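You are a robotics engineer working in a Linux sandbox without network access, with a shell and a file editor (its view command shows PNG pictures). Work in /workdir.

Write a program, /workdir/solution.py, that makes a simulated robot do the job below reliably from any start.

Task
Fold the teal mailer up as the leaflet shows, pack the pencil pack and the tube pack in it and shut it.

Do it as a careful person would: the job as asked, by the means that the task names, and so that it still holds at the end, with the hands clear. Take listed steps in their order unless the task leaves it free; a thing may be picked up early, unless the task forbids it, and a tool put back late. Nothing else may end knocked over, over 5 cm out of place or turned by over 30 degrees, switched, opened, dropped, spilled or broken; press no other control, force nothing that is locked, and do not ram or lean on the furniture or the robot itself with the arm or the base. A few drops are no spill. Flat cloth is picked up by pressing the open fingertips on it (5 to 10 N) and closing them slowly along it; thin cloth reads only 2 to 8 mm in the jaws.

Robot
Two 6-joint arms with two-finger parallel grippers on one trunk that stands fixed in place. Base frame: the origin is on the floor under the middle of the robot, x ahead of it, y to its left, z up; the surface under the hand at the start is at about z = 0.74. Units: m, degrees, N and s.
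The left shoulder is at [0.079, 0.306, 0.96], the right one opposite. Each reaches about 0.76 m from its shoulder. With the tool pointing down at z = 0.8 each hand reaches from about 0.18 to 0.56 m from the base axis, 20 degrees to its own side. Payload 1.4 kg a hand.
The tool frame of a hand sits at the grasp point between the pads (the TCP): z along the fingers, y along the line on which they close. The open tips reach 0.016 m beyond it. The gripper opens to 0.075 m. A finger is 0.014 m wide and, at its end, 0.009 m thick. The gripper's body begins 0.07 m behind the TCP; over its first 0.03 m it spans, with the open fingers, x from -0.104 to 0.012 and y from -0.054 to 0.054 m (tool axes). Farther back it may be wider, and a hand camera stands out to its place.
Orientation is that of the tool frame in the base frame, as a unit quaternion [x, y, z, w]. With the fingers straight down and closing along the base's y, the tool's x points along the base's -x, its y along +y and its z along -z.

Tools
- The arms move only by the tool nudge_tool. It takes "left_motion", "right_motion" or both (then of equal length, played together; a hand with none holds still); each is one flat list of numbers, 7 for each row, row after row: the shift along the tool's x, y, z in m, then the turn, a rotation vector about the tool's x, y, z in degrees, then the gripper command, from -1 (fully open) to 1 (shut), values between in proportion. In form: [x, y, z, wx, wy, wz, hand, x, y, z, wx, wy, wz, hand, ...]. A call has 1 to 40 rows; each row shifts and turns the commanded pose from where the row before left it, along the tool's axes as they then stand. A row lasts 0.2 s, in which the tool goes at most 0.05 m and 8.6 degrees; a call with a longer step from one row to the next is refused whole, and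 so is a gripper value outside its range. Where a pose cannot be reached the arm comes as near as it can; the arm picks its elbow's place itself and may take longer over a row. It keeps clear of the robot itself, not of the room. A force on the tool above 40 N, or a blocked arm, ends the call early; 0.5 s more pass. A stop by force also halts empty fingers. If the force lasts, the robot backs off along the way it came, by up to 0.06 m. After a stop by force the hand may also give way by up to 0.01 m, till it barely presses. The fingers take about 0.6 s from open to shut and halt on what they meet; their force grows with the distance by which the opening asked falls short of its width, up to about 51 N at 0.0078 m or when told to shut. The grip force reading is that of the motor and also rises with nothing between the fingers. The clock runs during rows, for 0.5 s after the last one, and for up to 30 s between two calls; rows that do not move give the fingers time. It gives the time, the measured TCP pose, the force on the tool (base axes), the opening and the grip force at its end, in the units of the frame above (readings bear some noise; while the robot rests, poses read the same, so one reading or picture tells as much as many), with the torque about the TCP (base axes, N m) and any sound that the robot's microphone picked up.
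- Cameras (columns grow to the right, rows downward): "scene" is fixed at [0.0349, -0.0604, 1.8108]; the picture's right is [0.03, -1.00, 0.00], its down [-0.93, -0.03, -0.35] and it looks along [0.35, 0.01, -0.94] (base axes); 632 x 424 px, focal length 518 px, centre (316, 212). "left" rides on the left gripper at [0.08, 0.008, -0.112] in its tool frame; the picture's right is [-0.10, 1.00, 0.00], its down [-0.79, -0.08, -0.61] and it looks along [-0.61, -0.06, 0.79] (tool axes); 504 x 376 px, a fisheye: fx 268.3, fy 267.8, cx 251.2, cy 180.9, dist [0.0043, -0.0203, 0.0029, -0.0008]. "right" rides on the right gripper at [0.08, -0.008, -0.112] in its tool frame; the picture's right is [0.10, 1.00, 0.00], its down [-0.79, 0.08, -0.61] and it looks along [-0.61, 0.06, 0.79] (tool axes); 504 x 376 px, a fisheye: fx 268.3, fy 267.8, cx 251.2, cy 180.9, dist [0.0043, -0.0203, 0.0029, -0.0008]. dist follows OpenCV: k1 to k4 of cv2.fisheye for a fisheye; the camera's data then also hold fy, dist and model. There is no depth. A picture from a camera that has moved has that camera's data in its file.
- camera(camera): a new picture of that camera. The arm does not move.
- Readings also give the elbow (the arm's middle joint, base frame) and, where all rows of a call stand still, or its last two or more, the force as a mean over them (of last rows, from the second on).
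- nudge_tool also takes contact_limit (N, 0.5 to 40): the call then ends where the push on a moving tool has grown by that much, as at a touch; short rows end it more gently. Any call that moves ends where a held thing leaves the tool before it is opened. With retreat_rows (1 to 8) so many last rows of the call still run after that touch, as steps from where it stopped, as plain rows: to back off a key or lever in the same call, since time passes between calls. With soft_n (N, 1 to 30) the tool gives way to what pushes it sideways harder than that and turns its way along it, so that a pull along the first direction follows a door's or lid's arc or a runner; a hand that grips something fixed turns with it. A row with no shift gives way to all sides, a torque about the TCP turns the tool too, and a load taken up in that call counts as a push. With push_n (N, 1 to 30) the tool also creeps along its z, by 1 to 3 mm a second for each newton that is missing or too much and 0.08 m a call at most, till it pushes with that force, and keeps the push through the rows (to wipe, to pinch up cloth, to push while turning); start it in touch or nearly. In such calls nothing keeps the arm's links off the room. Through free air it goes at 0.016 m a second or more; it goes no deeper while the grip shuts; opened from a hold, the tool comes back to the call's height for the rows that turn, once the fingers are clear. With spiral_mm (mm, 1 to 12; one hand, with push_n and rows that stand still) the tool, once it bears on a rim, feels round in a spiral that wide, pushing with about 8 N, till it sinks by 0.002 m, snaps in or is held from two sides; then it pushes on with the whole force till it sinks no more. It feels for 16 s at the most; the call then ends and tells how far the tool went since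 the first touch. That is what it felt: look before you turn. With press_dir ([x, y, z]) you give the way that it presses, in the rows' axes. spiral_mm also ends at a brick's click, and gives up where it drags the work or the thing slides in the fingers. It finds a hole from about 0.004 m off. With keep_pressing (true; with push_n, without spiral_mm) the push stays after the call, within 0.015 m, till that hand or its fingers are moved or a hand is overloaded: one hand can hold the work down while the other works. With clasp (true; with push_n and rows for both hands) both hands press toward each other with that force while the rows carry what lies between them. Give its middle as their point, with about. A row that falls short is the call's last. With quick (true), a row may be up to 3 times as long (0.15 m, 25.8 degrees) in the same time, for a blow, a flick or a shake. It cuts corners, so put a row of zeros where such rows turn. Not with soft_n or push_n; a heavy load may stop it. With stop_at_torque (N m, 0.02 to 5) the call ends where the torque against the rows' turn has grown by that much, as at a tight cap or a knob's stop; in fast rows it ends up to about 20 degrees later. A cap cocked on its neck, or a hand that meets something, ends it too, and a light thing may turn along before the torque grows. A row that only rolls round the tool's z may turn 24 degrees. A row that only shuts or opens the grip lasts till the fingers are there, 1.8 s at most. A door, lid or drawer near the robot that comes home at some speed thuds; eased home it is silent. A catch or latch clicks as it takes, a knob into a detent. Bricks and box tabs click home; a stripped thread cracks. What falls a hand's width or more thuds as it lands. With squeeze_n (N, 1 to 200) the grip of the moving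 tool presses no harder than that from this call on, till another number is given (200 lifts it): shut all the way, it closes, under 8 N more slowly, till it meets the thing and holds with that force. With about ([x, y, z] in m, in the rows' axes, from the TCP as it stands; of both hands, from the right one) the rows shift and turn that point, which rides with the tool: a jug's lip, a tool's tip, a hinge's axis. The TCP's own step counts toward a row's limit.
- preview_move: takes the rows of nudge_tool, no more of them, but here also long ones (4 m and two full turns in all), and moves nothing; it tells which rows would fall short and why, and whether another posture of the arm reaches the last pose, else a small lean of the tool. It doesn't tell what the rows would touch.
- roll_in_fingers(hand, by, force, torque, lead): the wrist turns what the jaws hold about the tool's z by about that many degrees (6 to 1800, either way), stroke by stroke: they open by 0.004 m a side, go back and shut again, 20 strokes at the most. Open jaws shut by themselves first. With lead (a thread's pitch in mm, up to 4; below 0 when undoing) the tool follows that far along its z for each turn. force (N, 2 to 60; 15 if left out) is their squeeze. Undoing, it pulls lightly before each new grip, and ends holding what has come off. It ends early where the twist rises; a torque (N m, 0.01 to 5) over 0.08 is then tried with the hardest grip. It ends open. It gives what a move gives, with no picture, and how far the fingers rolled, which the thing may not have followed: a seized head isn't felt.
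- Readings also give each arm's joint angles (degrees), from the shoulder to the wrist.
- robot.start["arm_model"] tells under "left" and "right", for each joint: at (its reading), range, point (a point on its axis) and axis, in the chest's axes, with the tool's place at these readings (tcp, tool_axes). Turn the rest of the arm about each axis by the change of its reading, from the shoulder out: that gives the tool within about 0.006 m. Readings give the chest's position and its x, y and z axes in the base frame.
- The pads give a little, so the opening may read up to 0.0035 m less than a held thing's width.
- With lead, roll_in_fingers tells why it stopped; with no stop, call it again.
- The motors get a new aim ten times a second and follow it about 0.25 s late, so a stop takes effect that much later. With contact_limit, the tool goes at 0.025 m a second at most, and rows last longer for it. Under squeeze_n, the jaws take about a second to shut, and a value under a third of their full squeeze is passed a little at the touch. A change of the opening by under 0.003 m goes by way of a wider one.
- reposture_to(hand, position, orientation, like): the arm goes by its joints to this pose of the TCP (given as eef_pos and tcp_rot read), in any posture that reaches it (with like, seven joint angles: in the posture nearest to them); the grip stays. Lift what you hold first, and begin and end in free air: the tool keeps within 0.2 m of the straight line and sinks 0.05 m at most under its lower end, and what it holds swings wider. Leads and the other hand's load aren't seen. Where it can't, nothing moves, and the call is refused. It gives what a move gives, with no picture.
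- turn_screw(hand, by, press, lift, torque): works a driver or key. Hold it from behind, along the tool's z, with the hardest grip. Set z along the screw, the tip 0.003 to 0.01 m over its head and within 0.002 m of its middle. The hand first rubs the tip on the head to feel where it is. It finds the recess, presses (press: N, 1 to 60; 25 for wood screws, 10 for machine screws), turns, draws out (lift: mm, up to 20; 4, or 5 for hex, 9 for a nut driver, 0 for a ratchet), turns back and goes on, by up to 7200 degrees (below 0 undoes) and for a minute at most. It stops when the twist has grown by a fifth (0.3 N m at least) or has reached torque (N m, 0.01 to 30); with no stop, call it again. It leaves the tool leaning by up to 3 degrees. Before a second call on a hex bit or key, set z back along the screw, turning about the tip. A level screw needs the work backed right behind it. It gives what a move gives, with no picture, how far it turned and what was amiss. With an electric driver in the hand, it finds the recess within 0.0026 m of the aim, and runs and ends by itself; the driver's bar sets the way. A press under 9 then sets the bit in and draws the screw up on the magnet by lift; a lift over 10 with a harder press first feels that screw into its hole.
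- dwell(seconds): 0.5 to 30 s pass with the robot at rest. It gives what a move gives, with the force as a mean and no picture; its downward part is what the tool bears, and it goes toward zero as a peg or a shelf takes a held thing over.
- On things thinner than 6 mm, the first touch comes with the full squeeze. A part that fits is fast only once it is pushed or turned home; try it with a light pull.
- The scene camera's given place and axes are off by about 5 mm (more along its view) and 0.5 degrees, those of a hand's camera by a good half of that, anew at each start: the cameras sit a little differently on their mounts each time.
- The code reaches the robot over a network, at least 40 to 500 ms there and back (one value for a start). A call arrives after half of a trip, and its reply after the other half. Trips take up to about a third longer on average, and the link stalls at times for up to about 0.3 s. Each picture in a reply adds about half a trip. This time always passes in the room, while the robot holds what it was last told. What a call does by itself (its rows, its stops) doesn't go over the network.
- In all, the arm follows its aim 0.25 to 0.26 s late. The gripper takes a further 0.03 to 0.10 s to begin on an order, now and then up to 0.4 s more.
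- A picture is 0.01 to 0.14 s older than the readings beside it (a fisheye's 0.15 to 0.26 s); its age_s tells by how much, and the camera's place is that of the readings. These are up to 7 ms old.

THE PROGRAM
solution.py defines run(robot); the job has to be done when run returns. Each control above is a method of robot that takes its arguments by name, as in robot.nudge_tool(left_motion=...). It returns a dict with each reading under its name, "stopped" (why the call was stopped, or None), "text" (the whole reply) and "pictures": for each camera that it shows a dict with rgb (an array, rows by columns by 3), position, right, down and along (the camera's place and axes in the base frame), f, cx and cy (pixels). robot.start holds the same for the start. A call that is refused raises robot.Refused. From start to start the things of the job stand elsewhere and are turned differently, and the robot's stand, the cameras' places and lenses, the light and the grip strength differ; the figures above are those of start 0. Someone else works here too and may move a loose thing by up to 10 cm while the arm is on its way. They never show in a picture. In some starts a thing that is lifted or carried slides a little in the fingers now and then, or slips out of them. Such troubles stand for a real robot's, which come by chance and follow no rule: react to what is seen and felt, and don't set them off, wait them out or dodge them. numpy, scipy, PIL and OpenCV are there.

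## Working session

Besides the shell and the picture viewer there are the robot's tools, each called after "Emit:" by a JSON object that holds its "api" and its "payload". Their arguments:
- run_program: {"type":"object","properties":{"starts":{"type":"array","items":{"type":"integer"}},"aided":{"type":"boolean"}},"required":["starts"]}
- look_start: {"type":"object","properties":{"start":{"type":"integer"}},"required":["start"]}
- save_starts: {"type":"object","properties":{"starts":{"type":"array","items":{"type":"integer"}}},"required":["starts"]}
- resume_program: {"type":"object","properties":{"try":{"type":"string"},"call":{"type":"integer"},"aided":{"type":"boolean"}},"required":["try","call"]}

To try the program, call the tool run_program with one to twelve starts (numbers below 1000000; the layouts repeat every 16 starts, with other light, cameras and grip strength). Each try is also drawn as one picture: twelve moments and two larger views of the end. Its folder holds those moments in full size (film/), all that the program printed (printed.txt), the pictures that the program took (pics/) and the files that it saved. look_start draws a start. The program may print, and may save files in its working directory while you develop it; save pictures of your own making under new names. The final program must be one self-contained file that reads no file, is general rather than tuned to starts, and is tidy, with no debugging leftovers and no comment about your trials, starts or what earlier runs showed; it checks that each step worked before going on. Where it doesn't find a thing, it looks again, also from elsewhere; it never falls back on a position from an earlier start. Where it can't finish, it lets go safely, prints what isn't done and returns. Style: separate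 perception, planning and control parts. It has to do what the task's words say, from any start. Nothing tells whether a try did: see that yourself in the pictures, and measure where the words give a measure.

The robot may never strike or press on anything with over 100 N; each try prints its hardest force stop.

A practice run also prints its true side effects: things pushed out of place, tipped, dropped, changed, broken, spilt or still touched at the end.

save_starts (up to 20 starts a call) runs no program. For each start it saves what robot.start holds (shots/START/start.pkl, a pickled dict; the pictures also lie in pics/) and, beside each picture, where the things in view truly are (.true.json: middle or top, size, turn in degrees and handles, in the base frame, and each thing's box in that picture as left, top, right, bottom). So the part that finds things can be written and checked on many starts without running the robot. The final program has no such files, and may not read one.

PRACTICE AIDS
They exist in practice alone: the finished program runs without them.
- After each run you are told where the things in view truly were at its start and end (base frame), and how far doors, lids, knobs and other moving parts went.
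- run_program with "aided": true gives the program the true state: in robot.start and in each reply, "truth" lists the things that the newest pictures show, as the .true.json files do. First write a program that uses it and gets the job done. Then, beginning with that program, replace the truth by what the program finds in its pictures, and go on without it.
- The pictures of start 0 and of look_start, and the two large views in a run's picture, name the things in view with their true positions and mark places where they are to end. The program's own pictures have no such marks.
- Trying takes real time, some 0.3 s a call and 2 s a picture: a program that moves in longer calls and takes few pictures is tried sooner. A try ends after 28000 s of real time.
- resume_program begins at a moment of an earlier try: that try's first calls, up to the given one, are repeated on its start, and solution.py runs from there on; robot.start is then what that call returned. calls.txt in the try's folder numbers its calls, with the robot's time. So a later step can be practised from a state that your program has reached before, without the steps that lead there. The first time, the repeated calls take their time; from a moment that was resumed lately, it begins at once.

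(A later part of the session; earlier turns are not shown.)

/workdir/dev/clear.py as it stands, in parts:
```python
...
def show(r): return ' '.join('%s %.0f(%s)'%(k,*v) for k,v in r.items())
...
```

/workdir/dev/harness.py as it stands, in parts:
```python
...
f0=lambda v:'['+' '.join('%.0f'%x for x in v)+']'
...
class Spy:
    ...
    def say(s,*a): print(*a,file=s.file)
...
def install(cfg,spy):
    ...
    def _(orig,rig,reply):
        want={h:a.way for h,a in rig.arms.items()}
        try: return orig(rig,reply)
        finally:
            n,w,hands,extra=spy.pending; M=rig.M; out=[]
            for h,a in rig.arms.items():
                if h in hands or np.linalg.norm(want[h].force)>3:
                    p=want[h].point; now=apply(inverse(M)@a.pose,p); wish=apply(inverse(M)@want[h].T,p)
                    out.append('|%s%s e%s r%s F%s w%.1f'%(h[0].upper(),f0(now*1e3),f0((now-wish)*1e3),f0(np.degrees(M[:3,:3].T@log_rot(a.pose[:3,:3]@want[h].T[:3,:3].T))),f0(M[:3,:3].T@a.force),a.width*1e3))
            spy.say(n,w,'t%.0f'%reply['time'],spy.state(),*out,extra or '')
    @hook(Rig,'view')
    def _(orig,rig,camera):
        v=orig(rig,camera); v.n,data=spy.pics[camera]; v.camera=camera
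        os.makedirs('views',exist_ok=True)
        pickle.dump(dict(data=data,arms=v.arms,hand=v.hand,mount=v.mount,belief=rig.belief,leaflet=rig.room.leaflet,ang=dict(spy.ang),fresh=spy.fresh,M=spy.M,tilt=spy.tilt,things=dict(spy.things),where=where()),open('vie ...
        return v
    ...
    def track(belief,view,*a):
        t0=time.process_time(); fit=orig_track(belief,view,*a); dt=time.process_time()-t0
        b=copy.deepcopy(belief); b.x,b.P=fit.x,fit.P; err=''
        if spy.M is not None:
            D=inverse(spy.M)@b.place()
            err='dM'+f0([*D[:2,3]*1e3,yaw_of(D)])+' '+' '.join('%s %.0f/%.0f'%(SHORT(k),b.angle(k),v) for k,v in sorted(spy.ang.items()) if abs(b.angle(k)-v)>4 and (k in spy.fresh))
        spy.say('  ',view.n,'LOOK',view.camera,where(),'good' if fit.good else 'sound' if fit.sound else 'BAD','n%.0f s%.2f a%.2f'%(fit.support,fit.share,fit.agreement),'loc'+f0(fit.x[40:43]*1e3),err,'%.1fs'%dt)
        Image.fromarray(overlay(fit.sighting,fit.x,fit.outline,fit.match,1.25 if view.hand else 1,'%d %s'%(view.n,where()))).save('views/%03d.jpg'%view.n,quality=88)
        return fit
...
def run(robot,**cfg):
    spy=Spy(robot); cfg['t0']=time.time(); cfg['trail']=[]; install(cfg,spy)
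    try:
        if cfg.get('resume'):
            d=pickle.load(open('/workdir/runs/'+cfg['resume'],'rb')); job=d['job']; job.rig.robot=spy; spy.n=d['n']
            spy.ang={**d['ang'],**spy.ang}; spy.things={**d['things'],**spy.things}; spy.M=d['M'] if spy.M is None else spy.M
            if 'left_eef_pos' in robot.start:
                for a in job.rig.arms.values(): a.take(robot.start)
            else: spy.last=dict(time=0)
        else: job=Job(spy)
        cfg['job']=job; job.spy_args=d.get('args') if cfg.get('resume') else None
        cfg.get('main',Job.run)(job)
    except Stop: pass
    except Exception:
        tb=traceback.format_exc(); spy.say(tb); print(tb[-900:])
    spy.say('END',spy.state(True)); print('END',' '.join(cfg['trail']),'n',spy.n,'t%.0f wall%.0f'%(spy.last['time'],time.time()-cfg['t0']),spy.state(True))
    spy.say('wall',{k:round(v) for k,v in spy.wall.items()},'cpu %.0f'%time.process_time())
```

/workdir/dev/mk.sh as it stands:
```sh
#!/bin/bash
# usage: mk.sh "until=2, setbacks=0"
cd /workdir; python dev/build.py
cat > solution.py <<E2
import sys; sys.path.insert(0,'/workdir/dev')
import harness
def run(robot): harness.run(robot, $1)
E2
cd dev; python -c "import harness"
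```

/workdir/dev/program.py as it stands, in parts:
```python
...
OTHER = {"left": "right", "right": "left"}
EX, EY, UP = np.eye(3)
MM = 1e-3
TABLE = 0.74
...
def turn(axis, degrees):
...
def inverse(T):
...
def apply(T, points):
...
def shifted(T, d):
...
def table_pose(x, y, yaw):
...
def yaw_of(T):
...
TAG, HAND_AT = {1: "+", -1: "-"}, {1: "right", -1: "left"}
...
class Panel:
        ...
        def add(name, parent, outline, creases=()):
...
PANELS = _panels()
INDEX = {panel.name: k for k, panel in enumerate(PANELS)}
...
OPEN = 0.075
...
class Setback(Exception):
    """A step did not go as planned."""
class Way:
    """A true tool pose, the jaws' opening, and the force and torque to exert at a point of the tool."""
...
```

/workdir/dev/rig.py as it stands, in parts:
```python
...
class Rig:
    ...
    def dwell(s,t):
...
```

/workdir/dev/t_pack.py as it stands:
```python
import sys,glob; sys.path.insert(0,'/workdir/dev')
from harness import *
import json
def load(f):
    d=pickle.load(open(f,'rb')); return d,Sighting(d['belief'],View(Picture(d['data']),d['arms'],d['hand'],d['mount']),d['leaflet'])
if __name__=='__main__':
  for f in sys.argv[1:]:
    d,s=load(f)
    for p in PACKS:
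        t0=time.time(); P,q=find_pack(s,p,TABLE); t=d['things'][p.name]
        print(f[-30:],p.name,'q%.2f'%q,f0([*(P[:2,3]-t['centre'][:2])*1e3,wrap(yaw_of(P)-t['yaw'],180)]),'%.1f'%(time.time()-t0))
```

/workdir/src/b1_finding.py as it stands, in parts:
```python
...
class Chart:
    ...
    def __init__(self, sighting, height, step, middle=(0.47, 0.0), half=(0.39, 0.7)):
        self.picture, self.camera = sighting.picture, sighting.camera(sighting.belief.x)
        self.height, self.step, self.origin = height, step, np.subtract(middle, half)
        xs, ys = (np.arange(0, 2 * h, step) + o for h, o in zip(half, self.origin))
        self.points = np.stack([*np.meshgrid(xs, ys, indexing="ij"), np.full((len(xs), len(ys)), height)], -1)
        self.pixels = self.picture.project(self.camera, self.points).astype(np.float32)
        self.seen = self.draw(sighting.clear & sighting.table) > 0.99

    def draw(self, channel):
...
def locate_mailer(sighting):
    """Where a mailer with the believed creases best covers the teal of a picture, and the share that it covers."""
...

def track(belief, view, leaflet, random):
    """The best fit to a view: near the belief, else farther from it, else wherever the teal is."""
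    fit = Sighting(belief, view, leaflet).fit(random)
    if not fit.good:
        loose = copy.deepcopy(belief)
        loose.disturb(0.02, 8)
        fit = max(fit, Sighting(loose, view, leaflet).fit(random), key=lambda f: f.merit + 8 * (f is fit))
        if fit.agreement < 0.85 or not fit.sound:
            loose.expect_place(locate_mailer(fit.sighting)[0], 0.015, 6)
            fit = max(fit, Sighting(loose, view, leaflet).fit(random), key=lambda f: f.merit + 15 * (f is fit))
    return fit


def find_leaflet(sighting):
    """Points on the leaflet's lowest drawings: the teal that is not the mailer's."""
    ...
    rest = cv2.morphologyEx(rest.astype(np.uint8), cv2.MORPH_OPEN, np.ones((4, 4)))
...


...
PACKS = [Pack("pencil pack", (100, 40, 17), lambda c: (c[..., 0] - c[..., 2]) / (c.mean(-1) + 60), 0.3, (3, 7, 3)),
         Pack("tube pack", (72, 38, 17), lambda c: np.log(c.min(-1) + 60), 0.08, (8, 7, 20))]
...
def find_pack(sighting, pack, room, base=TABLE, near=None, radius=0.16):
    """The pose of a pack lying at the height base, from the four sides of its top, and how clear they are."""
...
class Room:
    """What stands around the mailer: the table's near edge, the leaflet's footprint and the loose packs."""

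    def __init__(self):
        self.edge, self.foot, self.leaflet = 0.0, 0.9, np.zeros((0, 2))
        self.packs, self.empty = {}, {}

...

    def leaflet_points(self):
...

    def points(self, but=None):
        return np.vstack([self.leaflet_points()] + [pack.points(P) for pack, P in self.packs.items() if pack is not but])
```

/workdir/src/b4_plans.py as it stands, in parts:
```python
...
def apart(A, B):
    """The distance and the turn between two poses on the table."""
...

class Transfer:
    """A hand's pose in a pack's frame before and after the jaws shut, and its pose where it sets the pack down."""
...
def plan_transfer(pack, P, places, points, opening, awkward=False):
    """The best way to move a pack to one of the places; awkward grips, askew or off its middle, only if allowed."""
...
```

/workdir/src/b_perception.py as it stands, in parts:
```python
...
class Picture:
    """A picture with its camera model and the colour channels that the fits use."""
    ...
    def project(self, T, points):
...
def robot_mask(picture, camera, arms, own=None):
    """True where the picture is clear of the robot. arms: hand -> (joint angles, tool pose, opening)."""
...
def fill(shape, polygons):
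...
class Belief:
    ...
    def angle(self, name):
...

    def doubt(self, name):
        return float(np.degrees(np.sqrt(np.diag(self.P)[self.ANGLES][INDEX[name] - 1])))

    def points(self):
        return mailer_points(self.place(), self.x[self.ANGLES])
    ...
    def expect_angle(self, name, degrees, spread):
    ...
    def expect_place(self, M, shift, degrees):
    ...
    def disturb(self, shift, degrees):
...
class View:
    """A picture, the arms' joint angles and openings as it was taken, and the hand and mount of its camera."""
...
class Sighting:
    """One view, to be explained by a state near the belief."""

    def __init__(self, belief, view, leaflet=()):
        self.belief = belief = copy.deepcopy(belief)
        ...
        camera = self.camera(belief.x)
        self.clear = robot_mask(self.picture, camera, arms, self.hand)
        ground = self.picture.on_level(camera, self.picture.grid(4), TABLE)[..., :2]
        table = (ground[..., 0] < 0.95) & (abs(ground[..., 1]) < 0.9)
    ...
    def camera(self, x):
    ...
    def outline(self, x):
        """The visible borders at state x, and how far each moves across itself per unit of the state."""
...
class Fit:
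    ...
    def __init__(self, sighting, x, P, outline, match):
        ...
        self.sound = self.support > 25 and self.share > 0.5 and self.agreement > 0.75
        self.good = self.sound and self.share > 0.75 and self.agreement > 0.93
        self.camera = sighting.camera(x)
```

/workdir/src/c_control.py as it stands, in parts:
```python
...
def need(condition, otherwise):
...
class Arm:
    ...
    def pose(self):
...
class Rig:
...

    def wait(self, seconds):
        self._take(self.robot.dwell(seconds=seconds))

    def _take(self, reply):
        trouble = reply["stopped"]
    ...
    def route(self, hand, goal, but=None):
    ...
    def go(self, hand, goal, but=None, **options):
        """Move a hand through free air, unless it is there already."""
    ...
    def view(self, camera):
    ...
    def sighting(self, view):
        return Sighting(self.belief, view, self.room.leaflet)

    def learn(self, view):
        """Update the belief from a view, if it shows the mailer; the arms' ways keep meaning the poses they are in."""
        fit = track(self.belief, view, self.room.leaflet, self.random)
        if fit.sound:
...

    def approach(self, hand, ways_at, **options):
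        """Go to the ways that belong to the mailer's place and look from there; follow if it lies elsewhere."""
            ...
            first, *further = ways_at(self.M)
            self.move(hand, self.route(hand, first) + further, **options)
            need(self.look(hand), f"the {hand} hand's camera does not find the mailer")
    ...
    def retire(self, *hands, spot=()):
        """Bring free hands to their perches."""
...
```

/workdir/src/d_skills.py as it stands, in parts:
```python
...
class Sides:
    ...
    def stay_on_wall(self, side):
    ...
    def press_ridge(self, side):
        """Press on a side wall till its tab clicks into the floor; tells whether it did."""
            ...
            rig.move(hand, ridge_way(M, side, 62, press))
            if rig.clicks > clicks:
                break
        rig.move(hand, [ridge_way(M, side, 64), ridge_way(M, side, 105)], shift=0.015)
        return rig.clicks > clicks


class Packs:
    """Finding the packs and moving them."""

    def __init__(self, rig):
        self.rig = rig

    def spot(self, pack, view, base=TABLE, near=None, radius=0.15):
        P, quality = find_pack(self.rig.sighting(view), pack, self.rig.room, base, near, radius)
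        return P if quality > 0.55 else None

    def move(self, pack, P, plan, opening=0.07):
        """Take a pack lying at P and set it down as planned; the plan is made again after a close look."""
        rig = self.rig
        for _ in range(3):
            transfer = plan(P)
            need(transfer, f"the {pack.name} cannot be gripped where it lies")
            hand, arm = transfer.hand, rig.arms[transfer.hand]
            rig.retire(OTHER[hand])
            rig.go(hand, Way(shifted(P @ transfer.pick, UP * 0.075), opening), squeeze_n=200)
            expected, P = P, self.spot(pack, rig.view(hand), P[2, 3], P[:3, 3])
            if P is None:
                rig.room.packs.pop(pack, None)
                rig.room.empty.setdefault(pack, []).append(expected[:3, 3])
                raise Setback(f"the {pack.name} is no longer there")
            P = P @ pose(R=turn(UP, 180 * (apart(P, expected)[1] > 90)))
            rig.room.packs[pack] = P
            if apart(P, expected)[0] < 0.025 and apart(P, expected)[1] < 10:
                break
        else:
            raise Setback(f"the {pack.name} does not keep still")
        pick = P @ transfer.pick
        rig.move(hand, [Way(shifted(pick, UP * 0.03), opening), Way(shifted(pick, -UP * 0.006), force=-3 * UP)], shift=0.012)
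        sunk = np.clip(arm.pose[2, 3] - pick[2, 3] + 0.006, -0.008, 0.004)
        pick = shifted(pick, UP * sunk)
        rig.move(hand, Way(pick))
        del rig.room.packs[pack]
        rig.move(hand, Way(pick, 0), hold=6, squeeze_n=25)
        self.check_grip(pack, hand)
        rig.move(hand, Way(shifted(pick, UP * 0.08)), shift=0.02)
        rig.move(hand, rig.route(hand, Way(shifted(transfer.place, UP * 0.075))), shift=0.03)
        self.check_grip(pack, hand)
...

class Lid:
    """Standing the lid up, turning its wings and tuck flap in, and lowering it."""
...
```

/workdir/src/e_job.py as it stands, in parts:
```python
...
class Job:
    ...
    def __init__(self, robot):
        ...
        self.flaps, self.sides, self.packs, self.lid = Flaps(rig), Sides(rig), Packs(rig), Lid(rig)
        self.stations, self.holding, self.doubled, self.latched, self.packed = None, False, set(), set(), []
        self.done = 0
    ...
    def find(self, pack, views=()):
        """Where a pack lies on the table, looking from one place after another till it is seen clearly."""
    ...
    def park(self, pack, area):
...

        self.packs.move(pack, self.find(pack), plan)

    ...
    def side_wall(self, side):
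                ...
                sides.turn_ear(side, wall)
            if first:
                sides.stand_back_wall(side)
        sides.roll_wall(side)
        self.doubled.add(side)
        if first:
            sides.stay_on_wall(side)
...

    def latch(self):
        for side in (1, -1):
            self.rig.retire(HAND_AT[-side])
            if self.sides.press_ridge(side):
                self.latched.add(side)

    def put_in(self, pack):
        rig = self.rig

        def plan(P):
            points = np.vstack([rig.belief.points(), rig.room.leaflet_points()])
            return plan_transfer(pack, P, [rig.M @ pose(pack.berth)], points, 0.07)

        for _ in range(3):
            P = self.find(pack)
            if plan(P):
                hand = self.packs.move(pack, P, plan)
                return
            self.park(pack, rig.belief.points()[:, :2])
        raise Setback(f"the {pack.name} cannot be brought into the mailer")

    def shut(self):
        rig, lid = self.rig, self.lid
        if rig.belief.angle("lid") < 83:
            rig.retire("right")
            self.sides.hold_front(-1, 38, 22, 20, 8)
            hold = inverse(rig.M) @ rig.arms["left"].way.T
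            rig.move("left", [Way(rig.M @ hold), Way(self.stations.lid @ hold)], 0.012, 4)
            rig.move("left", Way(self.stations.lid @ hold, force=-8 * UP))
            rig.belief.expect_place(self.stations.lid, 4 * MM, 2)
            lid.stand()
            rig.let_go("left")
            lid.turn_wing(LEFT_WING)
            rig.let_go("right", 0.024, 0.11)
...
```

View /workdir/tmp/a.png

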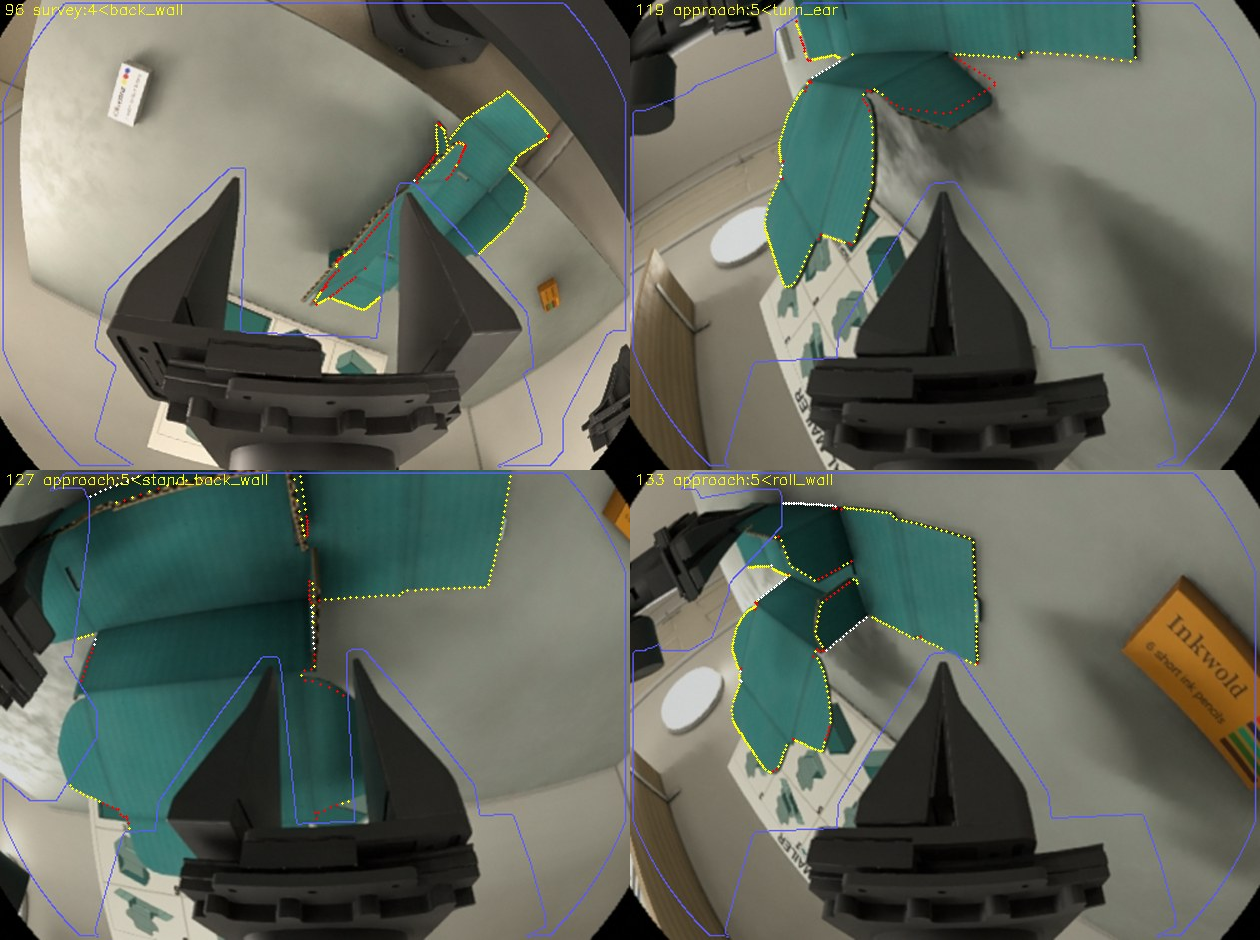

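```bash
cd /workdir; python - <<'EOF'
import sys; sys.path.insert(0,'dev'); from ed import *
# perception: room-aware sighting
sub('src/b_perception.py','def __init__(self, belief, view, leaflet=()):','def __init__(self, belief, view, room):',
'''        self.clear = robot_mask(self.picture, camera, arms, self.hand)
''','''        self.free, leaflet = robot_mask(self.picture, camera, arms, self.hand), room.leaflet
        packs = [cv2.convexHull(self.picture.project(camera, corners).astype(np.float32))[:, 0]
                 for corners in room.solids(belief.place()) if ((corners - camera[:3, 3]) @ camera[:3, 2]).min() > 0]
        self.clear = self.free & (cv2.dilate(fill(self.free.shape, packs), np.ones((11, 11))) == 0)
''',
'''        self.camera = sighting.camera(x)
''','''        self.camera = sighting.camera(x)
        shown, found = (np.bincount(outline.panel, outline.weight * outline.open_air * w, len(PANELS)) for w in (1, match > 0.4))
        self.amiss = [panel.name for panel, a, b in zip(PANELS[1:], shown[1:], found[1:]) if a > 5 and b < 0.35 * a]
''',
'''    def doubt(self, name):
        return float(np.degrees(np.sqrt(np.diag(self.P)[self.ANGLES][INDEX[name] - 1])))

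''','')
sub('src/b1_finding.py','self.draw(sighting.clear & sighting.table)','self.draw(sighting.free & sighting.table)',
'self.packs, self.empty = {}, {}','self.packs, self.packed, self.empty = {}, {}, {}',
'''    def points(self, but=None):''','''    def solids(self, M):
        """The corners of each pack, loose or in the mailer at M."""
        corners = np.array(list(itertools.product((-0.5, 0.5), (-0.5, 0.5), (0, 1))))
        return [apply(P, corners * pack.size) for pack, P in [*self.packs.items(), *((pack, M @ P) for pack, P in self.packed.items())]]

    def points(self, but=None):''',
"the leaflet's footprint and the loose packs.","the leaflet's footprint, and the packs outside and in it.")
cut('src/b1_finding.py','def track(','def find_leaflet','''def track(belief, view, room, random):
    """The best fit to a view: near the belief, else farther from it, else wherever the teal is."""
    fit = Sighting(belief, view, room).fit(random)
    if fit.amiss or not fit.good:
        loose = copy.deepcopy(belief)
        for name in fit.amiss[:4]:
            loose.expect_angle(name, belief.angle(name), 20)
        if fit.agreement < 0.93 or fit.share < 0.6:
            loose.disturb(0.02, 8)
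        fit = max(fit, Sighting(loose, view, room).fit(random), key=lambda f: f.merit + 6 * (f is fit))
        if fit.agreement < 0.85 or not fit.sound:
            loose = copy.deepcopy(belief)
            loose.expect_place(locate_mailer(fit.sighting)[0], 0.015, 6)
            fit = max(fit, Sighting(loose, view, room).fit(random), key=lambda f: f.merit + 15 * (f is fit))
    return fit


''')
sub('src/c_control.py','Sighting(self.belief, view, self.room.leaflet)','Sighting(self.belief, view, self.room)','track(self.belief, view, self.room.leaflet, self.random)','track(self.belief, view, self.room, self.random)',
'''    def wait(self, seconds):
        self._take(self.robot.dwell(seconds=seconds))

''','')
sub('src/b_perception.py','self.good = self.sound and self.share > 0.75','self.good = self.sound and self.share > 0.65')
cut('src/d_skills.py','class Packs:','class Lid:','''class Packs:
    """Picking the packs up and setting them down."""

    def __init__(self, rig):
        self.rig = rig

    def spot(self, pack, hand, expected, radius=0.16):
        """A pack's pose from a hand's camera, if it lies near the expected one."""
        rig = self.rig
        P, quality = find_pack(rig.sighting(rig.view(hand)), pack, rig.room, expected[2, 3], expected[:3, 3], radius)
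        return P @ pose(R=turn(UP, 180 * (apart(P, expected)[1] > 90))) if quality > 0.55 else None

    def take(self, pack, P, plan, opening):
        """Lift a pack lying at P as planned; the plan is made again if a close look finds it elsewhere."""
        rig = self.rig
        for _ in range(3):
            transfer = plan(P)
            need(transfer, f"the {pack.name} cannot be gripped where it lies")
            hand, arm = transfer.hand, rig.arms[transfer.hand]
            rig.retire(OTHER[hand])
            rig.go(hand, Way(shifted(P @ transfer.pick, UP * 0.075), OPEN), squeeze_n=200)
            expected, P = P, self.spot(pack, hand, P)
            rig.room.packs.pop(pack, None)
            if P is None:
                rig.room.empty.setdefault(pack, []).append(expected[:3, 3])
                raise Setback(f"the {pack.name} is no longer there")
            if apart(P, expected)[0] < 0.025 and apart(P, expected)[1] < 10:
                break
        else:
            raise Setback(f"the {pack.name} does not keep still")
        pick = P @ transfer.pick
        rig.move(hand, [Way(shifted(pick, UP * 0.04), opening), Way(shifted(pick, -UP * 0.006), force=-3 * UP)], shift=0.012)
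        transfer.sunk = np.clip(arm.pose[2, 3] - pick[2, 3] + 0.006, -0.008, 0.004)
        pick = shifted(pick, UP * transfer.sunk)
        rig.move(hand, [Way(pick), Way(pick), Way(pick, 0)], hold=6, squeeze_n=30)
        self.check_grip(pack, hand)
        rig.move(hand, Way(shifted(pick, UP * 0.075)), shift=0.02)
        return transfer

    def put(self, pack, transfer, place):
        """Set the held pack down with the hand at this pose; gives the pack's pose."""
        rig, hand, arm = self.rig, transfer.hand, self.rig.arms[transfer.hand]
        self.check_grip(pack, hand)
        rig.move(hand, [Way(shifted(place, UP * up)) for up in (0.06, 0.012)] + [Way(place, force=-3 * UP)], shift=0.012)
        self.check_grip(pack, hand)
        here, slack = arm.pose, pack.size[1] + 0.009
        rig.move(hand, [Way(here)] + [Way(here, slack) for _ in range(4)] + [Way(shifted(here, UP * 0.065)), Way(shifted(here, UP * 0.085), OPEN)],
                 shift=0.02, squeeze_n=200)
        Q = here @ inverse(transfer.grip)
        return pose([*Q[:2, 3], (place @ inverse(transfer.grip))[2, 3]], turn(UP, yaw_of(Q)))

    def set_aside(self, pack, P, plan):
        transfer = self.take(pack, P, plan, 0.07)
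        self.rig.move(transfer.hand, self.rig.route(transfer.hand, Way(shifted(transfer.place, UP * 0.075))), shift=0.03)
        self.rig.room.packs[pack] = self.put(pack, transfer, transfer.place)

    def stow(self, pack, P, plan, opening):
        """Move a pack into the mailer, which is looked at again from just above, and see where it has come to lie."""
        rig, room = self.rig, self.rig.room
        transfer = self.take(pack, P, plan, opening)
        place = inverse(rig.M) @ transfer.place

        def above(M):
            room.packs[pack] = M @ shifted(place, UP * 0.085) @ inverse(transfer.grip)
            return [Way(M @ shifted(place, UP * 0.085))]

        try:
            M = rig.approach(transfer.hand, above, but=pack, shift=0.03)
        finally:
            del room.packs[pack]
        expected = self.put(pack, transfer, M @ place)
        seen = self.spot(pack, transfer.hand, expected, 0.09)
        room.packed[pack] = inverse(M) @ (expected if seen is None else seen)

    def check_grip(self, pack, hand):
        need(abs(self.rig.arms[hand].width - pack.size[1] + 2 * MM) < 6 * MM, f"the {pack.name} is not in the jaws")


''')
sub('src/d_skills.py','''        transfer.sunk = np.clip(arm.pose[2, 3] - pick[2, 3] + 0.006, -0.008, 0.004)
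        pick = shifted(pick, UP * transfer.sunk)
''','''        pick = shifted(pick, UP * np.clip(arm.pose[2, 3] - pick[2, 3] + 0.006, -0.008, 0.004))
''')
sub('src/c_control.py','def approach(self, hand, ways_at, **options):','def approach(self, hand, ways_at, but=None, **options):','self.route(hand, first) + further','self.route(hand, first, but) + further')
sub('src/e_job.py','self.packs.move(pack, self.find(pack), plan)','self.packs.set_aside(pack, self.find(pack), plan)',
'self.stations, self.holding, self.doubled, self.latched, self.packed = None, False, set(), set(), []','self.stations, self.holding, self.doubled, self.latched = None, False, set(), set()',
'''        if first:
            sides.stay_on_wall(side)
        elif rig.clicks > clicks:
            self.latched.add(side)
''','''        if rig.clicks > clicks:
            self.latched.add(side)
        if first:
            sides.stay_on_wall(side)
''')
cut('src/e_job.py','    def latch(self):','    def shut(self):','''    def latch(self):
        for side in (1, -1):
            self.rig.retire(HAND_AT[-side])
            for _ in range(2):
                if self.sides.press_ridge(side) or side in self.latched:
                    self.latched.add(side)
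                    break

    def put_in(self, pack):
        """Bring a pack to its berth, and again if it lies in the way of the lid's flaps."""
        rig, room = self.rig, self.rig.room
        for attempt in range(4):
            if pack not in room.packed and in_mailer(inverse(rig.M) @ self.find(pack)):
                P = inverse(rig.M) @ room.packs.pop(pack)
                room.packed[pack] = shifted(P, UP * (pack.berth[2] - P[2, 3]))
            inside = pack in room.packed
            if inside and (berthed(pack, room.packed[pack]) or attempt > 1):
                return
            P, opening = (rig.M @ room.packed[pack], pack.size[1] + 0.016) if inside else (room.packs[pack], 0.07)

            def plan(P):
                return plan_transfer(pack, P, [rig.M @ pose(pack.berth)], np.vstack([rig.belief.points(), room.leaflet_points()]), opening)

            if plan(P):
                room.packed.pop(pack, None)
                self.packs.stow(pack, P, plan, opening)
            elif inside:
                return
            else:
                self.park(pack, rig.belief.points()[:, :2])
        need(pack in room.packed, f"the {pack.name} cannot be brought into the mailer")

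''')
sub('src/b4_plans.py','class Transfer:','''def in_mailer(P):
    return abs(P[0, 3]) < 0.07 and abs(P[1, 3]) < 0.045


def berthed(pack, P):
    """Whether a pack, given in the mailer's frame, leaves room for the wings and the tuck flap."""
    u, v, _ = pack.points(P).T / MM
    return -64 < u.min() and u.max() < 70 and -27 < v.min() and v.max() < 45


class Transfer:''')
sub('dev/harness.py',"leaflet=rig.room.leaflet,","room=rig.room,","spy.say(n,w,'t%.0f'%reply['time'],","spy.say(n,w,'t%.0f/%.0f'%(reply['time'],time.time()-cfg['t0']),",
"'r%s F%s w%.1f'" if 0 else "loc'+f0(fit.x[40:43]*1e3),err,","loc'+f0(fit.x[40:43]*1e3),err,fit.amiss or '',",
"spy=Spy(robot); cfg['t0']","spy=Spy(robot); spy.say(time.ctime()); cfg['t0']")
sub('dev/t_pack.py',"d['leaflet']","d['room']","find_pack(s,p,TABLE)","find_pack(s,p,d['room'])")
EOF
cat > dev/show.sh <<'EOF'
#!/bin/bash
# show.sh RUN FROM TO
cut -c1-230 /workdir/runs/$1/log.txt | sed -n "/^ *${2:-1} /,/^ *${3:-9999} /p" | sed 's/ r\[-\?[01] -\?[01] -\?[01]\]//g; s/ e\[-\?[012] -\?[012] -\?[012]\]//g; s/ F\[-\?[012] -\?[012] -\?[012]\]//g; s/<[a-z_]* t/ t/; s/ loc\[-\?[012] -\?[012] -\?[012]\]//'
EOF
chmod +x dev/show.sh; dev/mk.sh "setbacks=3"; python - <<'EOF'
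import sys; sys.path.insert(0,'/workdir/dev')
from harness import *
for n in (96,119,133):
    d=pickle.load(open('/workdir/runs/073_start3/views/%03d.pkl'%n,'rb')); room=Room(); room.leaflet=d['leaflet']; room.packs={PACKS[0]:table_pose(.392,.351,69)}
    t0=time.time(); f=track(d['belief'],View(Picture(d['data']),d['arms'],d['hand'],d['mount']),room,np.random.default_rng(0)); b=d['belief']; b.x=f.x
    print(n,f.share,f.agreement,f.amiss,b.angle('back ear-'),b.angle('back'),time.time()-t0)
EOF
```

```text
2262 lines
96 0.7740840319335264 0.9529220458015926 ['lid'] -15.789958514079515 84.39589492345387 6.893583536148071
119 0.9110971890695417 0.9746945237753412 [] -41.78413517119678 80.19196876313315 5.812438488006592
133 0.8707205560526304 0.9796538274632702 [] 83.87630331214406 84.1016824619487 3.089707851409912
```

Emit:
{"api": "run_program", "payload": {"starts": [0,14,7], "aided": true}}

```text
start 0: the program ran to its end; ended at 230 s after 82 calls; force stops 3, the hardest at 40 N; side effects: mailer is still touched; picture: runs/074_start0/film.png
truly, at the start (base frame, m): teal mailer middle [0.343, -0.154, 0.741], turned -101.0 degrees; pencil pack middle [0.491, 0.234, 0.748], turned 89.0 degrees; teal mailer inside top [0.347, -0.155, 0.743], turned -101.0 degrees; tube pack middle [0.56, -0.453, 0.748], turned -72.0 degrees; teal mailer right inner wall middle [0.307, -0.332, 0.741], turned to -0.0 degrees (shut 90.0, open 0.0); teal mailer right wall top middle [0.313, -0.301, 0.741], turned to -0.0 degrees (shut 90.0, open 0.0); teal mailer right outer wall middle [0.32, -0.269, 0.741], turned to -0.0 degrees (shut 90.0, open 0.0); teal mailer right front ear middle [0.244, -0.244, 0.741], turned to -0.0 degrees (shut 90.0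, open 0.0); teal mailer right back ear middle [0.399, -0.275, 0.741], turned to 0.0 degrees (shut 90.0, open 0.0); teal mailer left inner wall middle [0.379, 0.024, 0.741], turned to -0.0 degrees (shut 90.0, open 0.0); teal mailer right lid wing middle [0.48, -0.282, 0.741], turned to 0.0 degrees (shut 90.0, open 0.0)
truly, at the end (base frame, m): teal mailer middle [0.394, -0.138, 0.742], turned -131.0 degrees; pencil pack middle [0.42, 0.365, 0.748], turned 180.0 degrees; teal mailer inside top [0.397, -0.14, 0.743], turned -131.0 degrees; tube pack middle [0.56, -0.453, 0.748], turned -72.0 degrees; teal mailer front wall middle [0.335, -0.085, 0.746], turned to 8.0 degrees (shut 90.0, open 0.0); teal mailer right front ear middle [0.264, -0.166, 0.745], turned to 0.0 degrees (shut 90.0, open 0.0); teal mailer right outer wall middle [0.317, -0.226, 0.742], turned to 0.9 degrees (shut 90.0, open 0.0); teal mailer left front ear middle [0.407, -0.005, 0.745], turned to 0.1 degrees (shut 90.0, open 0.0); teal mailer right wall top middle [0.295, -0.25, 0.742], turned to 0.8 degrees (shut 90.0, open 0.0); teal mailer right inner wall middle [0.276, -0.271, 0.755], turned to 24.1 degrees (shut 90.0, open 0.0); teal mailer back wall middle [0.455, -0.191, 0.742], turned to 0.0 degrees (shut 90.0, open 0.0); teal mailer left outer wall middle [0.472, -0.05, 0.742], turned to 0.4 degrees (shut 90.0, open 0.0); teal mailer right back ear middle [0.383, -0.27, 0.742], turned to 0.1 degrees (shut 90.0, open 0.0); teal mailer left wall top middle [0.494, -0.025, 0.742], turned to -0.0 degrees (shut 90.0, open 0.0); teal mailer left back ear middle [0.525, -0.109, 0.742], turned to 0.2 degrees (shut 90.0, open 0.0); teal mailer left inner wall middle [0.515, -0.002, 0.742],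 turned to -0.0 degrees (shut 90.0, open 0.0)
truly, parts that move: teal mailer right inner wall turns from 90 (shut) to 0 (open) degrees: -0 at the start, -0.1 to 48.8 on the way, 24.1 at the end; teal mailer right wall top turns from 90 (shut) to 0 (open) degrees: -0 at the start, -0 to 11.2 on the way, 0.8 at the end; teal mailer right outer wall turns from 90 (shut) to 0 (open) degrees: -0 at the start, -0.2 to 1.9 on the way, 0.9 at the end; teal mailer right front ear turns from 90 (shut) to 0 (open) degrees: -0 at the start, -0 to -0 on the way, 0 at the end; teal mailer right back ear turns from 90 (shut) to 0 (open) degrees: 0 at the start, 0 to 0.1 on the way, 0.1 at the end; teal mailer left inner wall turns from 90 (shut) to 0 (open) degrees: -0 at the start, -0 to -0 on the way, -0 at the end; teal mailer right lid wing turns from 90 (shut) to 0 (open) degrees: 0 at the start, 0 to 0.1 on the way, 0.1 at the end; teal mailer front wall turns from 90 (shut) to 0 (open) degrees: 0 at the start, 0 to 8.6 on the way, 8 at the end
call 52 clamp:8<hop [394 -137 -131] front=9 in+=24 pen[420 365 748 180 0] tub[560 -453 748 -72 0]
Setback while trying to stand the front wall: the front flap lies too low to be clamped
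call 62 pinch:10<hop [394 -137 -131] front=9 in+=24 pen[420 365 748 180 0] tub[560 -453 748 -72 0]
Setback while trying to stand the front wall: stopped in row 2 (right hand): the force on the tool passed its limit at 40 N (the readings are from after the stop); the commanded pose is now the measured one
call 72 pinch:10<hop [395 -138 -131] front=9 in+=24 pen[420 365 748 180 0] tub[560 -453 748 -72 0]
Setback while trying to stand the front wall: stopped in row 2 (right hand): the force on the tool passed its limit at 40 N (the readings are from after the stop); the commanded pose is now the measured one
call 82 pinch:10<hop [394 -138 -131] front=8 in+=24 pen[420 365 748 180 0] tub[560 -453 748 -72 0]
SETBACK stopped in row 2 (right hand): the force on the tool passed its limit at 40 N (the readings are from after the stop); the commanded pose is now the measured one
END 0@0 1@12 n 82 t230 wall468 [394 -138 -131] front=8 in+=24 pen[420 365 748 180 0] tub[560 -453 748 -72 0]

start 14: the program ran to its end; ended at 489 s after 182 calls; force stops 1, the hardest at 40 N; side effects: none; picture: runs/074_start14/film.png
truly, at the start (base frame, m): teal mailer middle [0.467, -0.059, 0.741], turned 139.0 degrees; pencil pack middle [0.339, 0.201, 0.748], turned -173.0 degrees; teal mailer inside top [0.464, -0.063, 0.743], turned 139.0 degrees; tube pack middle [0.526, -0.356, 0.748], turned 163.0 degrees; teal mailer right inner wall middle [0.329, 0.058, 0.741], turned to -0.0 degrees (shut 90.0, open 0.0); teal mailer right wall top middle [0.353, 0.038, 0.741], turned to -0.0 degrees (shut 90.0, open 0.0); teal mailer right outer wall middle [0.377, 0.017, 0.741], turned to -0.0 degrees (shut 90.0, open 0.0); teal mailer right back ear middle [0.334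, -0.05, 0.741], turned to 0.0 degrees (shut 90.0, open 0.0); teal mailer right lid wing middle [0.288, -0.117, 0.741], turned to 0.0 degrees (shut 90.0, open 0.0); teal mailer right front ear middle [0.436, 0.07, 0.741], turned to -0.0 degrees (shut 90.0, open 0.0); teal mailer back wall middle [0.414, -0.121, 0.741], turned to -0.0 degrees (shut 90.0, open 0.0); teal mailer lid middle [0.363, -0.181, 0.741], turned to -0.0 degrees (shut 90.0, open 0.0); teal mailer front wall middle [0.519, 0.001, 0.741], turned to 0.0 degrees (shut 90.0, open 0.0); teal mailer tuck flap middle [0.314, -0.238, 0.741], turned to -0.0 degrees (shut 90.0, open 0.0); teal mailer left back ear middle [0.497, -0.189, 0.741], turned to 0.0 degrees (shut 90.0, open 0.0); teal mailer left lid wing middle [0.437, -0.245, 0.741], turned to 0.0 degrees (shut 90.0, open 0.0)
truly, at the end (base frame, m): teal mailer middle [0.399, 0.003, 0.741], turned -87.0 degrees; pencil pack middle [0.416, 0.358, 0.748], turned -179.0 degrees; teal mailer inside top [0.403, 0.003, 0.743], turned -87.0 degrees; tube pack middle [0.526, -0.356, 0.748], turned 163.0 degrees; teal mailer left inner wall middle [0.393, 0.106, 0.804], turned to 71.2 degrees (shut 90.0, open 0.0); teal mailer left wall top middle [0.392, 0.13, 0.788], turned to 33.6 degrees (shut 90.0, open 0.0); teal mailer left front ear middle [0.358, 0.087, 0.773], turned to 86.3 degrees (shut 90.0, open 0.0); teal mailer left outer wall middle [0.393, 0.111, 0.763], turned to 48.1 degrees (shut 90.0, open 0.0); teal mailer left back ear middle [0.429, 0.094, 0.773], turned to 80.1 degrees (shut 90.0, open 0.0); teal mailer left lid wing middle [0.498, 0.107, 0.827], turned to 0.1 degrees (shut 90.0, open 0.0); teal mailer front wall middle [0.341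, 0.0, 0.769], turned to 76.9 degrees (shut 90.0, open 0.0); teal mailer back wall middle [0.456, 0.006, 0.77], turned to 78.1 degrees (shut 90.0, open 0.0); teal mailer lid middle [0.503, 0.009, 0.826], turned to -43.7 degrees (shut 90.0, open 0.0); teal mailer right front ear middle [0.368, -0.086, 0.773], turned to 83.8 degrees (shut 90.0, open 0.0); teal mailer right back ear middle [0.44, -0.084, 0.773], turned to 78.8 degrees (shut 90.0, open 0.0); teal mailer right inner wall middle [0.405, -0.1, 0.809], turned to 74.0 degrees (shut 90.0, open 0.0)
truly, parts that move: teal mailer right inner wall turns from 90 (shut) to 0 (open) degrees: -0 at the start, -0.1 to 137 on the way, 74 at the end; teal mailer right wall top turns from 90 (shut) to 0 (open) degrees: -0 at the start, -0.3 to 45.1 on the way, 21 at the end; teal mailer right outer wall turns from 90 (shut) to 0 (open) degrees: -0 at the start, -0.8 to 90.7 on the way, 50.9 at the end; teal mailer right back ear turns from 90 (shut) to 0 (open) degrees: 0 at the start, -78.8 to 155 on the way, 78.8 at the end; teal mailer right lid wing turns from 90 (shut) to 0 (open) degrees: 0 at the start, 0 to 0.5 on the way, 0.4 at the end; teal mailer right front ear turns from 90 (shut) to 0 (open) degrees: -0 at the start, -11 to 170.7 on the way, 83.8 at the end; teal mailer back wall turns from 90 (shut) to 0 (open) degrees: -0 at the start, -0.1 to 161.9 on the way, 78.1 at the end; teal mailer lid turns from 90 (shut) to 0 (open) degrees: -0 at the start, -89.8 to 6.3 on the way, -43.7 at the end
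call 14 take:13<set_aside [467 -59 139]  pen[416 358 748 -179 0] tub[526 -356 748 163 0]
Setback while trying to stand the front wall: the tube pack is no longer there
call 33 clamp:10<hop [464 -57 139] in+=19 pen[416 358 748 -179 0] tub[526 -356 748 163 0]
Setback while trying to stand the front wall: stopped in row 6 (left hand): the force on the tool passed its limit at 40 N (the readings are from after the stop); the commanded pose is now the measured one
call 174 roll_wall:16<side_wall [419 13 -88] back=82 be+=90 be-=90 front=91 fe+=91 fe-=90 in+=130 in-=119 lid=-42* out+=90 out-=90 top+=33 top-=60 tuck=11* pen[416 358 748 -179 0] tub[526 -356 748 163 0]
Setback while trying to fold the second side wall: the side wall is not doubled up in the jaws
call 182 approach:5<hold_wall [399 3 -87] back=78 be+=79 be-=80 front=77 fe+=84 fe-=86 in+=74 in-=71 lid=-44 out+=51* out-=48 top+=21* top-=34 tuck=11* pen[416 358 748 -179 0] tub[526 -356 748 163 0]
SETBACK the left hand's camera does not find the mailer
END 0@0 1@4 2@68 3@100 4@148 n 182 t488 wall1054 [399 3 -87] back=78 be+=79 be-=80 front=77 fe+=84 fe-=86 in+=74 in-=71 lid=-44 out+=51* out-=48 top+=21* top-=34 tuck=11* pen[416 358 748 -179 0] tub[526 -356 748 163 0]

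start 7: the program ran to its end; ended at 484 s after 190 calls; force stops 0; side effects: mailer front is still touched; mailer right front ear is still touched; mailer left side is still touched; mailer left inner is still touched; picture: runs/074_start7/film.png
truly, at the start (base frame, m): teal mailer middle [0.317, 0.066, 0.741], turned -131.0 degrees; pencil pack middle [0.396, 0.304, 0.748], turned 31.0 degrees; teal mailer inside top [0.32, 0.063, 0.743], turned -131.0 degrees; tube pack middle [0.466, -0.244, 0.748], turned 23.0 degrees; teal mailer left front ear middle [0.329, 0.198, 0.741], turned to -0.0 degrees (shut 90.0, open 0.0); teal mailer right back ear middle [0.306, -0.067, 0.741], turned to 0.0 degrees (shut 90.0, open 0.0); teal mailer right lid wing middle [0.373, -0.113, 0.741], turned to 0.0 degrees (shut 90.0, open 0.0); teal mailer left outer wall middle [0.395, 0.154, 0.741], turned to -0.0 degrees (shut 90.0, open 0.0); teal mailer left wall top middle [0.416, 0.178, 0.741], turned to -0.0 degrees (shut 90.0, open 0.0); teal mailer left inner wall middle [0.437, 0.202, 0.741], turned to -0.0 degrees (shut 90.0, open 0.0); teal mailer right outer wall middle [0.24, -0.023, 0.741], turned to -0.0 degrees (shut 90.0, open 0.0); teal mailer back wall middle [0.378, 0.012, 0.741], turned to -0.0 degrees (shut 90.0, open 0.0); teal mailer right wall top middle [0.219, -0.047, 0.741], turned to -0.0 degrees (shut 90.0, open 0.0); teal mailer front wall middle [0.257, 0.118, 0.741], turned to 0.0 degrees (shut 90.0, open 0.0); teal mailer lid middle [0.437, -0.04, 0.741], turned to -0.0 degrees (shut 90.0, open 0.0); teal mailer right inner wall middle [0.198, -0.071, 0.741], turned to -0.0 degrees (shut 90.0, open 0.0)
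truly, at the end (base frame, m): teal mailer middle [0.368, 0.001, 0.741], turned -90.0 degrees; pencil pack middle [0.406, 0.367, 0.748], turned 0.0 degrees; teal mailer inside top [0.372, 0.001, 0.743], turned -90.0 degrees; tube pack middle [0.496, -0.408, 0.748], turned 48.0 degrees; teal mailer left inner wall middle [0.367, 0.079, 0.777], turned to 126.5 degrees (shut 90.0, open 0.0); teal mailer left outer wall middle [0.367, 0.089, 0.771], turned to 90.4 degrees (shut 90.0, open 0.0); teal mailer left front ear middle [0.339, 0.085, 0.769], turned to 90.5 degrees (shut 90.0, open 0.0); teal mailer left wall top middle [0.367, 0.086, 0.802], turned to 42.1 degrees (shut 90.0, open 0.0); teal mailer right front ear middle [0.317, -0.107, 0.769], turned to -0.4 degrees (shut 90.0, open 0.0); teal mailer left back ear middle [0.4, 0.086, 0.772], turned to 89.9 degrees (shut 90.0, open 0.0); teal mailer front wall middle [0.316, 0.001, 0.77], turned to 90.8 degrees (shut 90.0, open 0.0); teal mailer right outer wall middle [0.368, -0.117, 0.742], turned to 0.9 degrees (shut 90.0, open 0.0); teal mailer right wall top middle [0.368, -0.149, 0.743], turned to 1.3 degrees (shut 90.0, open 0.0); teal mailer back wall middle [0.423, 0.001, 0.77], turned to 82.5 degrees (shut 90.0, open 0.0); teal mailer left lid wing middle [0.464, 0.099, 0.832], turned to 0.3 degrees (shut 90.0, open 0.0); teal mailer right back ear middle [0.436, -0.102, 0.767], turned to -36.1 degrees (shut 90.0, open 0.0)
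truly, parts that move: teal mailer left front ear turns from 90 (shut) to 0 (open) degrees: -0 at the start, -10.4 to 169.4 on the way, 90.5 at the end; teal mailer right back ear turns from 90 (shut) to 0 (open) degrees: 0 at the start, -78.9 to 0.4 on the way, -36.1 at the end; teal mailer right lid wing turns from 90 (shut) to 0 (open) degrees: 0 at the start, 0 to 0.5 on the way, 0.4 at the end; teal mailer left outer wall turns from 90 (shut) to 0 (open) degrees: -0 at the start, -0.2 to 91.3 on the way, 90.4 at the end; teal mailer left wall top turns from 90 (shut) to 0 (open) degrees: -0 at the start, -1 to 42.1 on the way, 42.1 at the end; teal mailer left inner wall turns from 90 (shut) to 0 (open) degrees: -0 at the start, -0.1 to 133.2 on the way, 126.5 at the end; teal mailer right outer wall turns from 90 (shut) to 0 (open) degrees: -0 at the start, -0 to 2.9 on the way, 0.9 at the end; teal mailer back wall turns from 90 (shut) to 0 (open) degrees: -0 at the start, -0.2 to 161.9 on the way, 82.5 at the end
call 39 joints_for:2<rows [346 -8 -144] in-=26 top-=2 pen[406 367 748 0 0] tub[496 -408 748 48 0]
Setback while trying to stand the front wall: the left hand cannot reach [0.51  0.136 0.818]
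call 55 clamp:8<hop [345 -7 -144] front=8 in-=25 pen[406 367 748 0 0] tub[496 -408 748 48 0]
Setback while trying to stand the front wall: the front flap lies too low to be clamped
call 107 clamp:8<crease_back [363 -36 -180] front=64 fe+=-2 fe-=-2 in-=24* tuck=8 pen[406 367 748 0 0] tub[496 -408 748 48 0]
Setback while trying to stand the back wall: the tuck flap lies too low to be clamped
call 190 roll_wall:16<side_wall [368 1 -90] back=82 be+=-36 be-=90 front=91 fe-=90 in-=126 lid=-42* out-=90 top-=42 tuck=12* pen[406 367 748 0 0] tub[496 -408 748 48 0]
SETBACK the side wall is not doubled up in the jaws
END 0@0 1@4 2@91 3@145 n 190 t484 wall996 [368 1 -90] back=82 be+=-36 be-=90 front=91 fe-=90 in-=126 lid=-42* out-=90 top-=42 tuck=12* pen[406 367 748 0 0] tub[496 -408 748 48 0]
```

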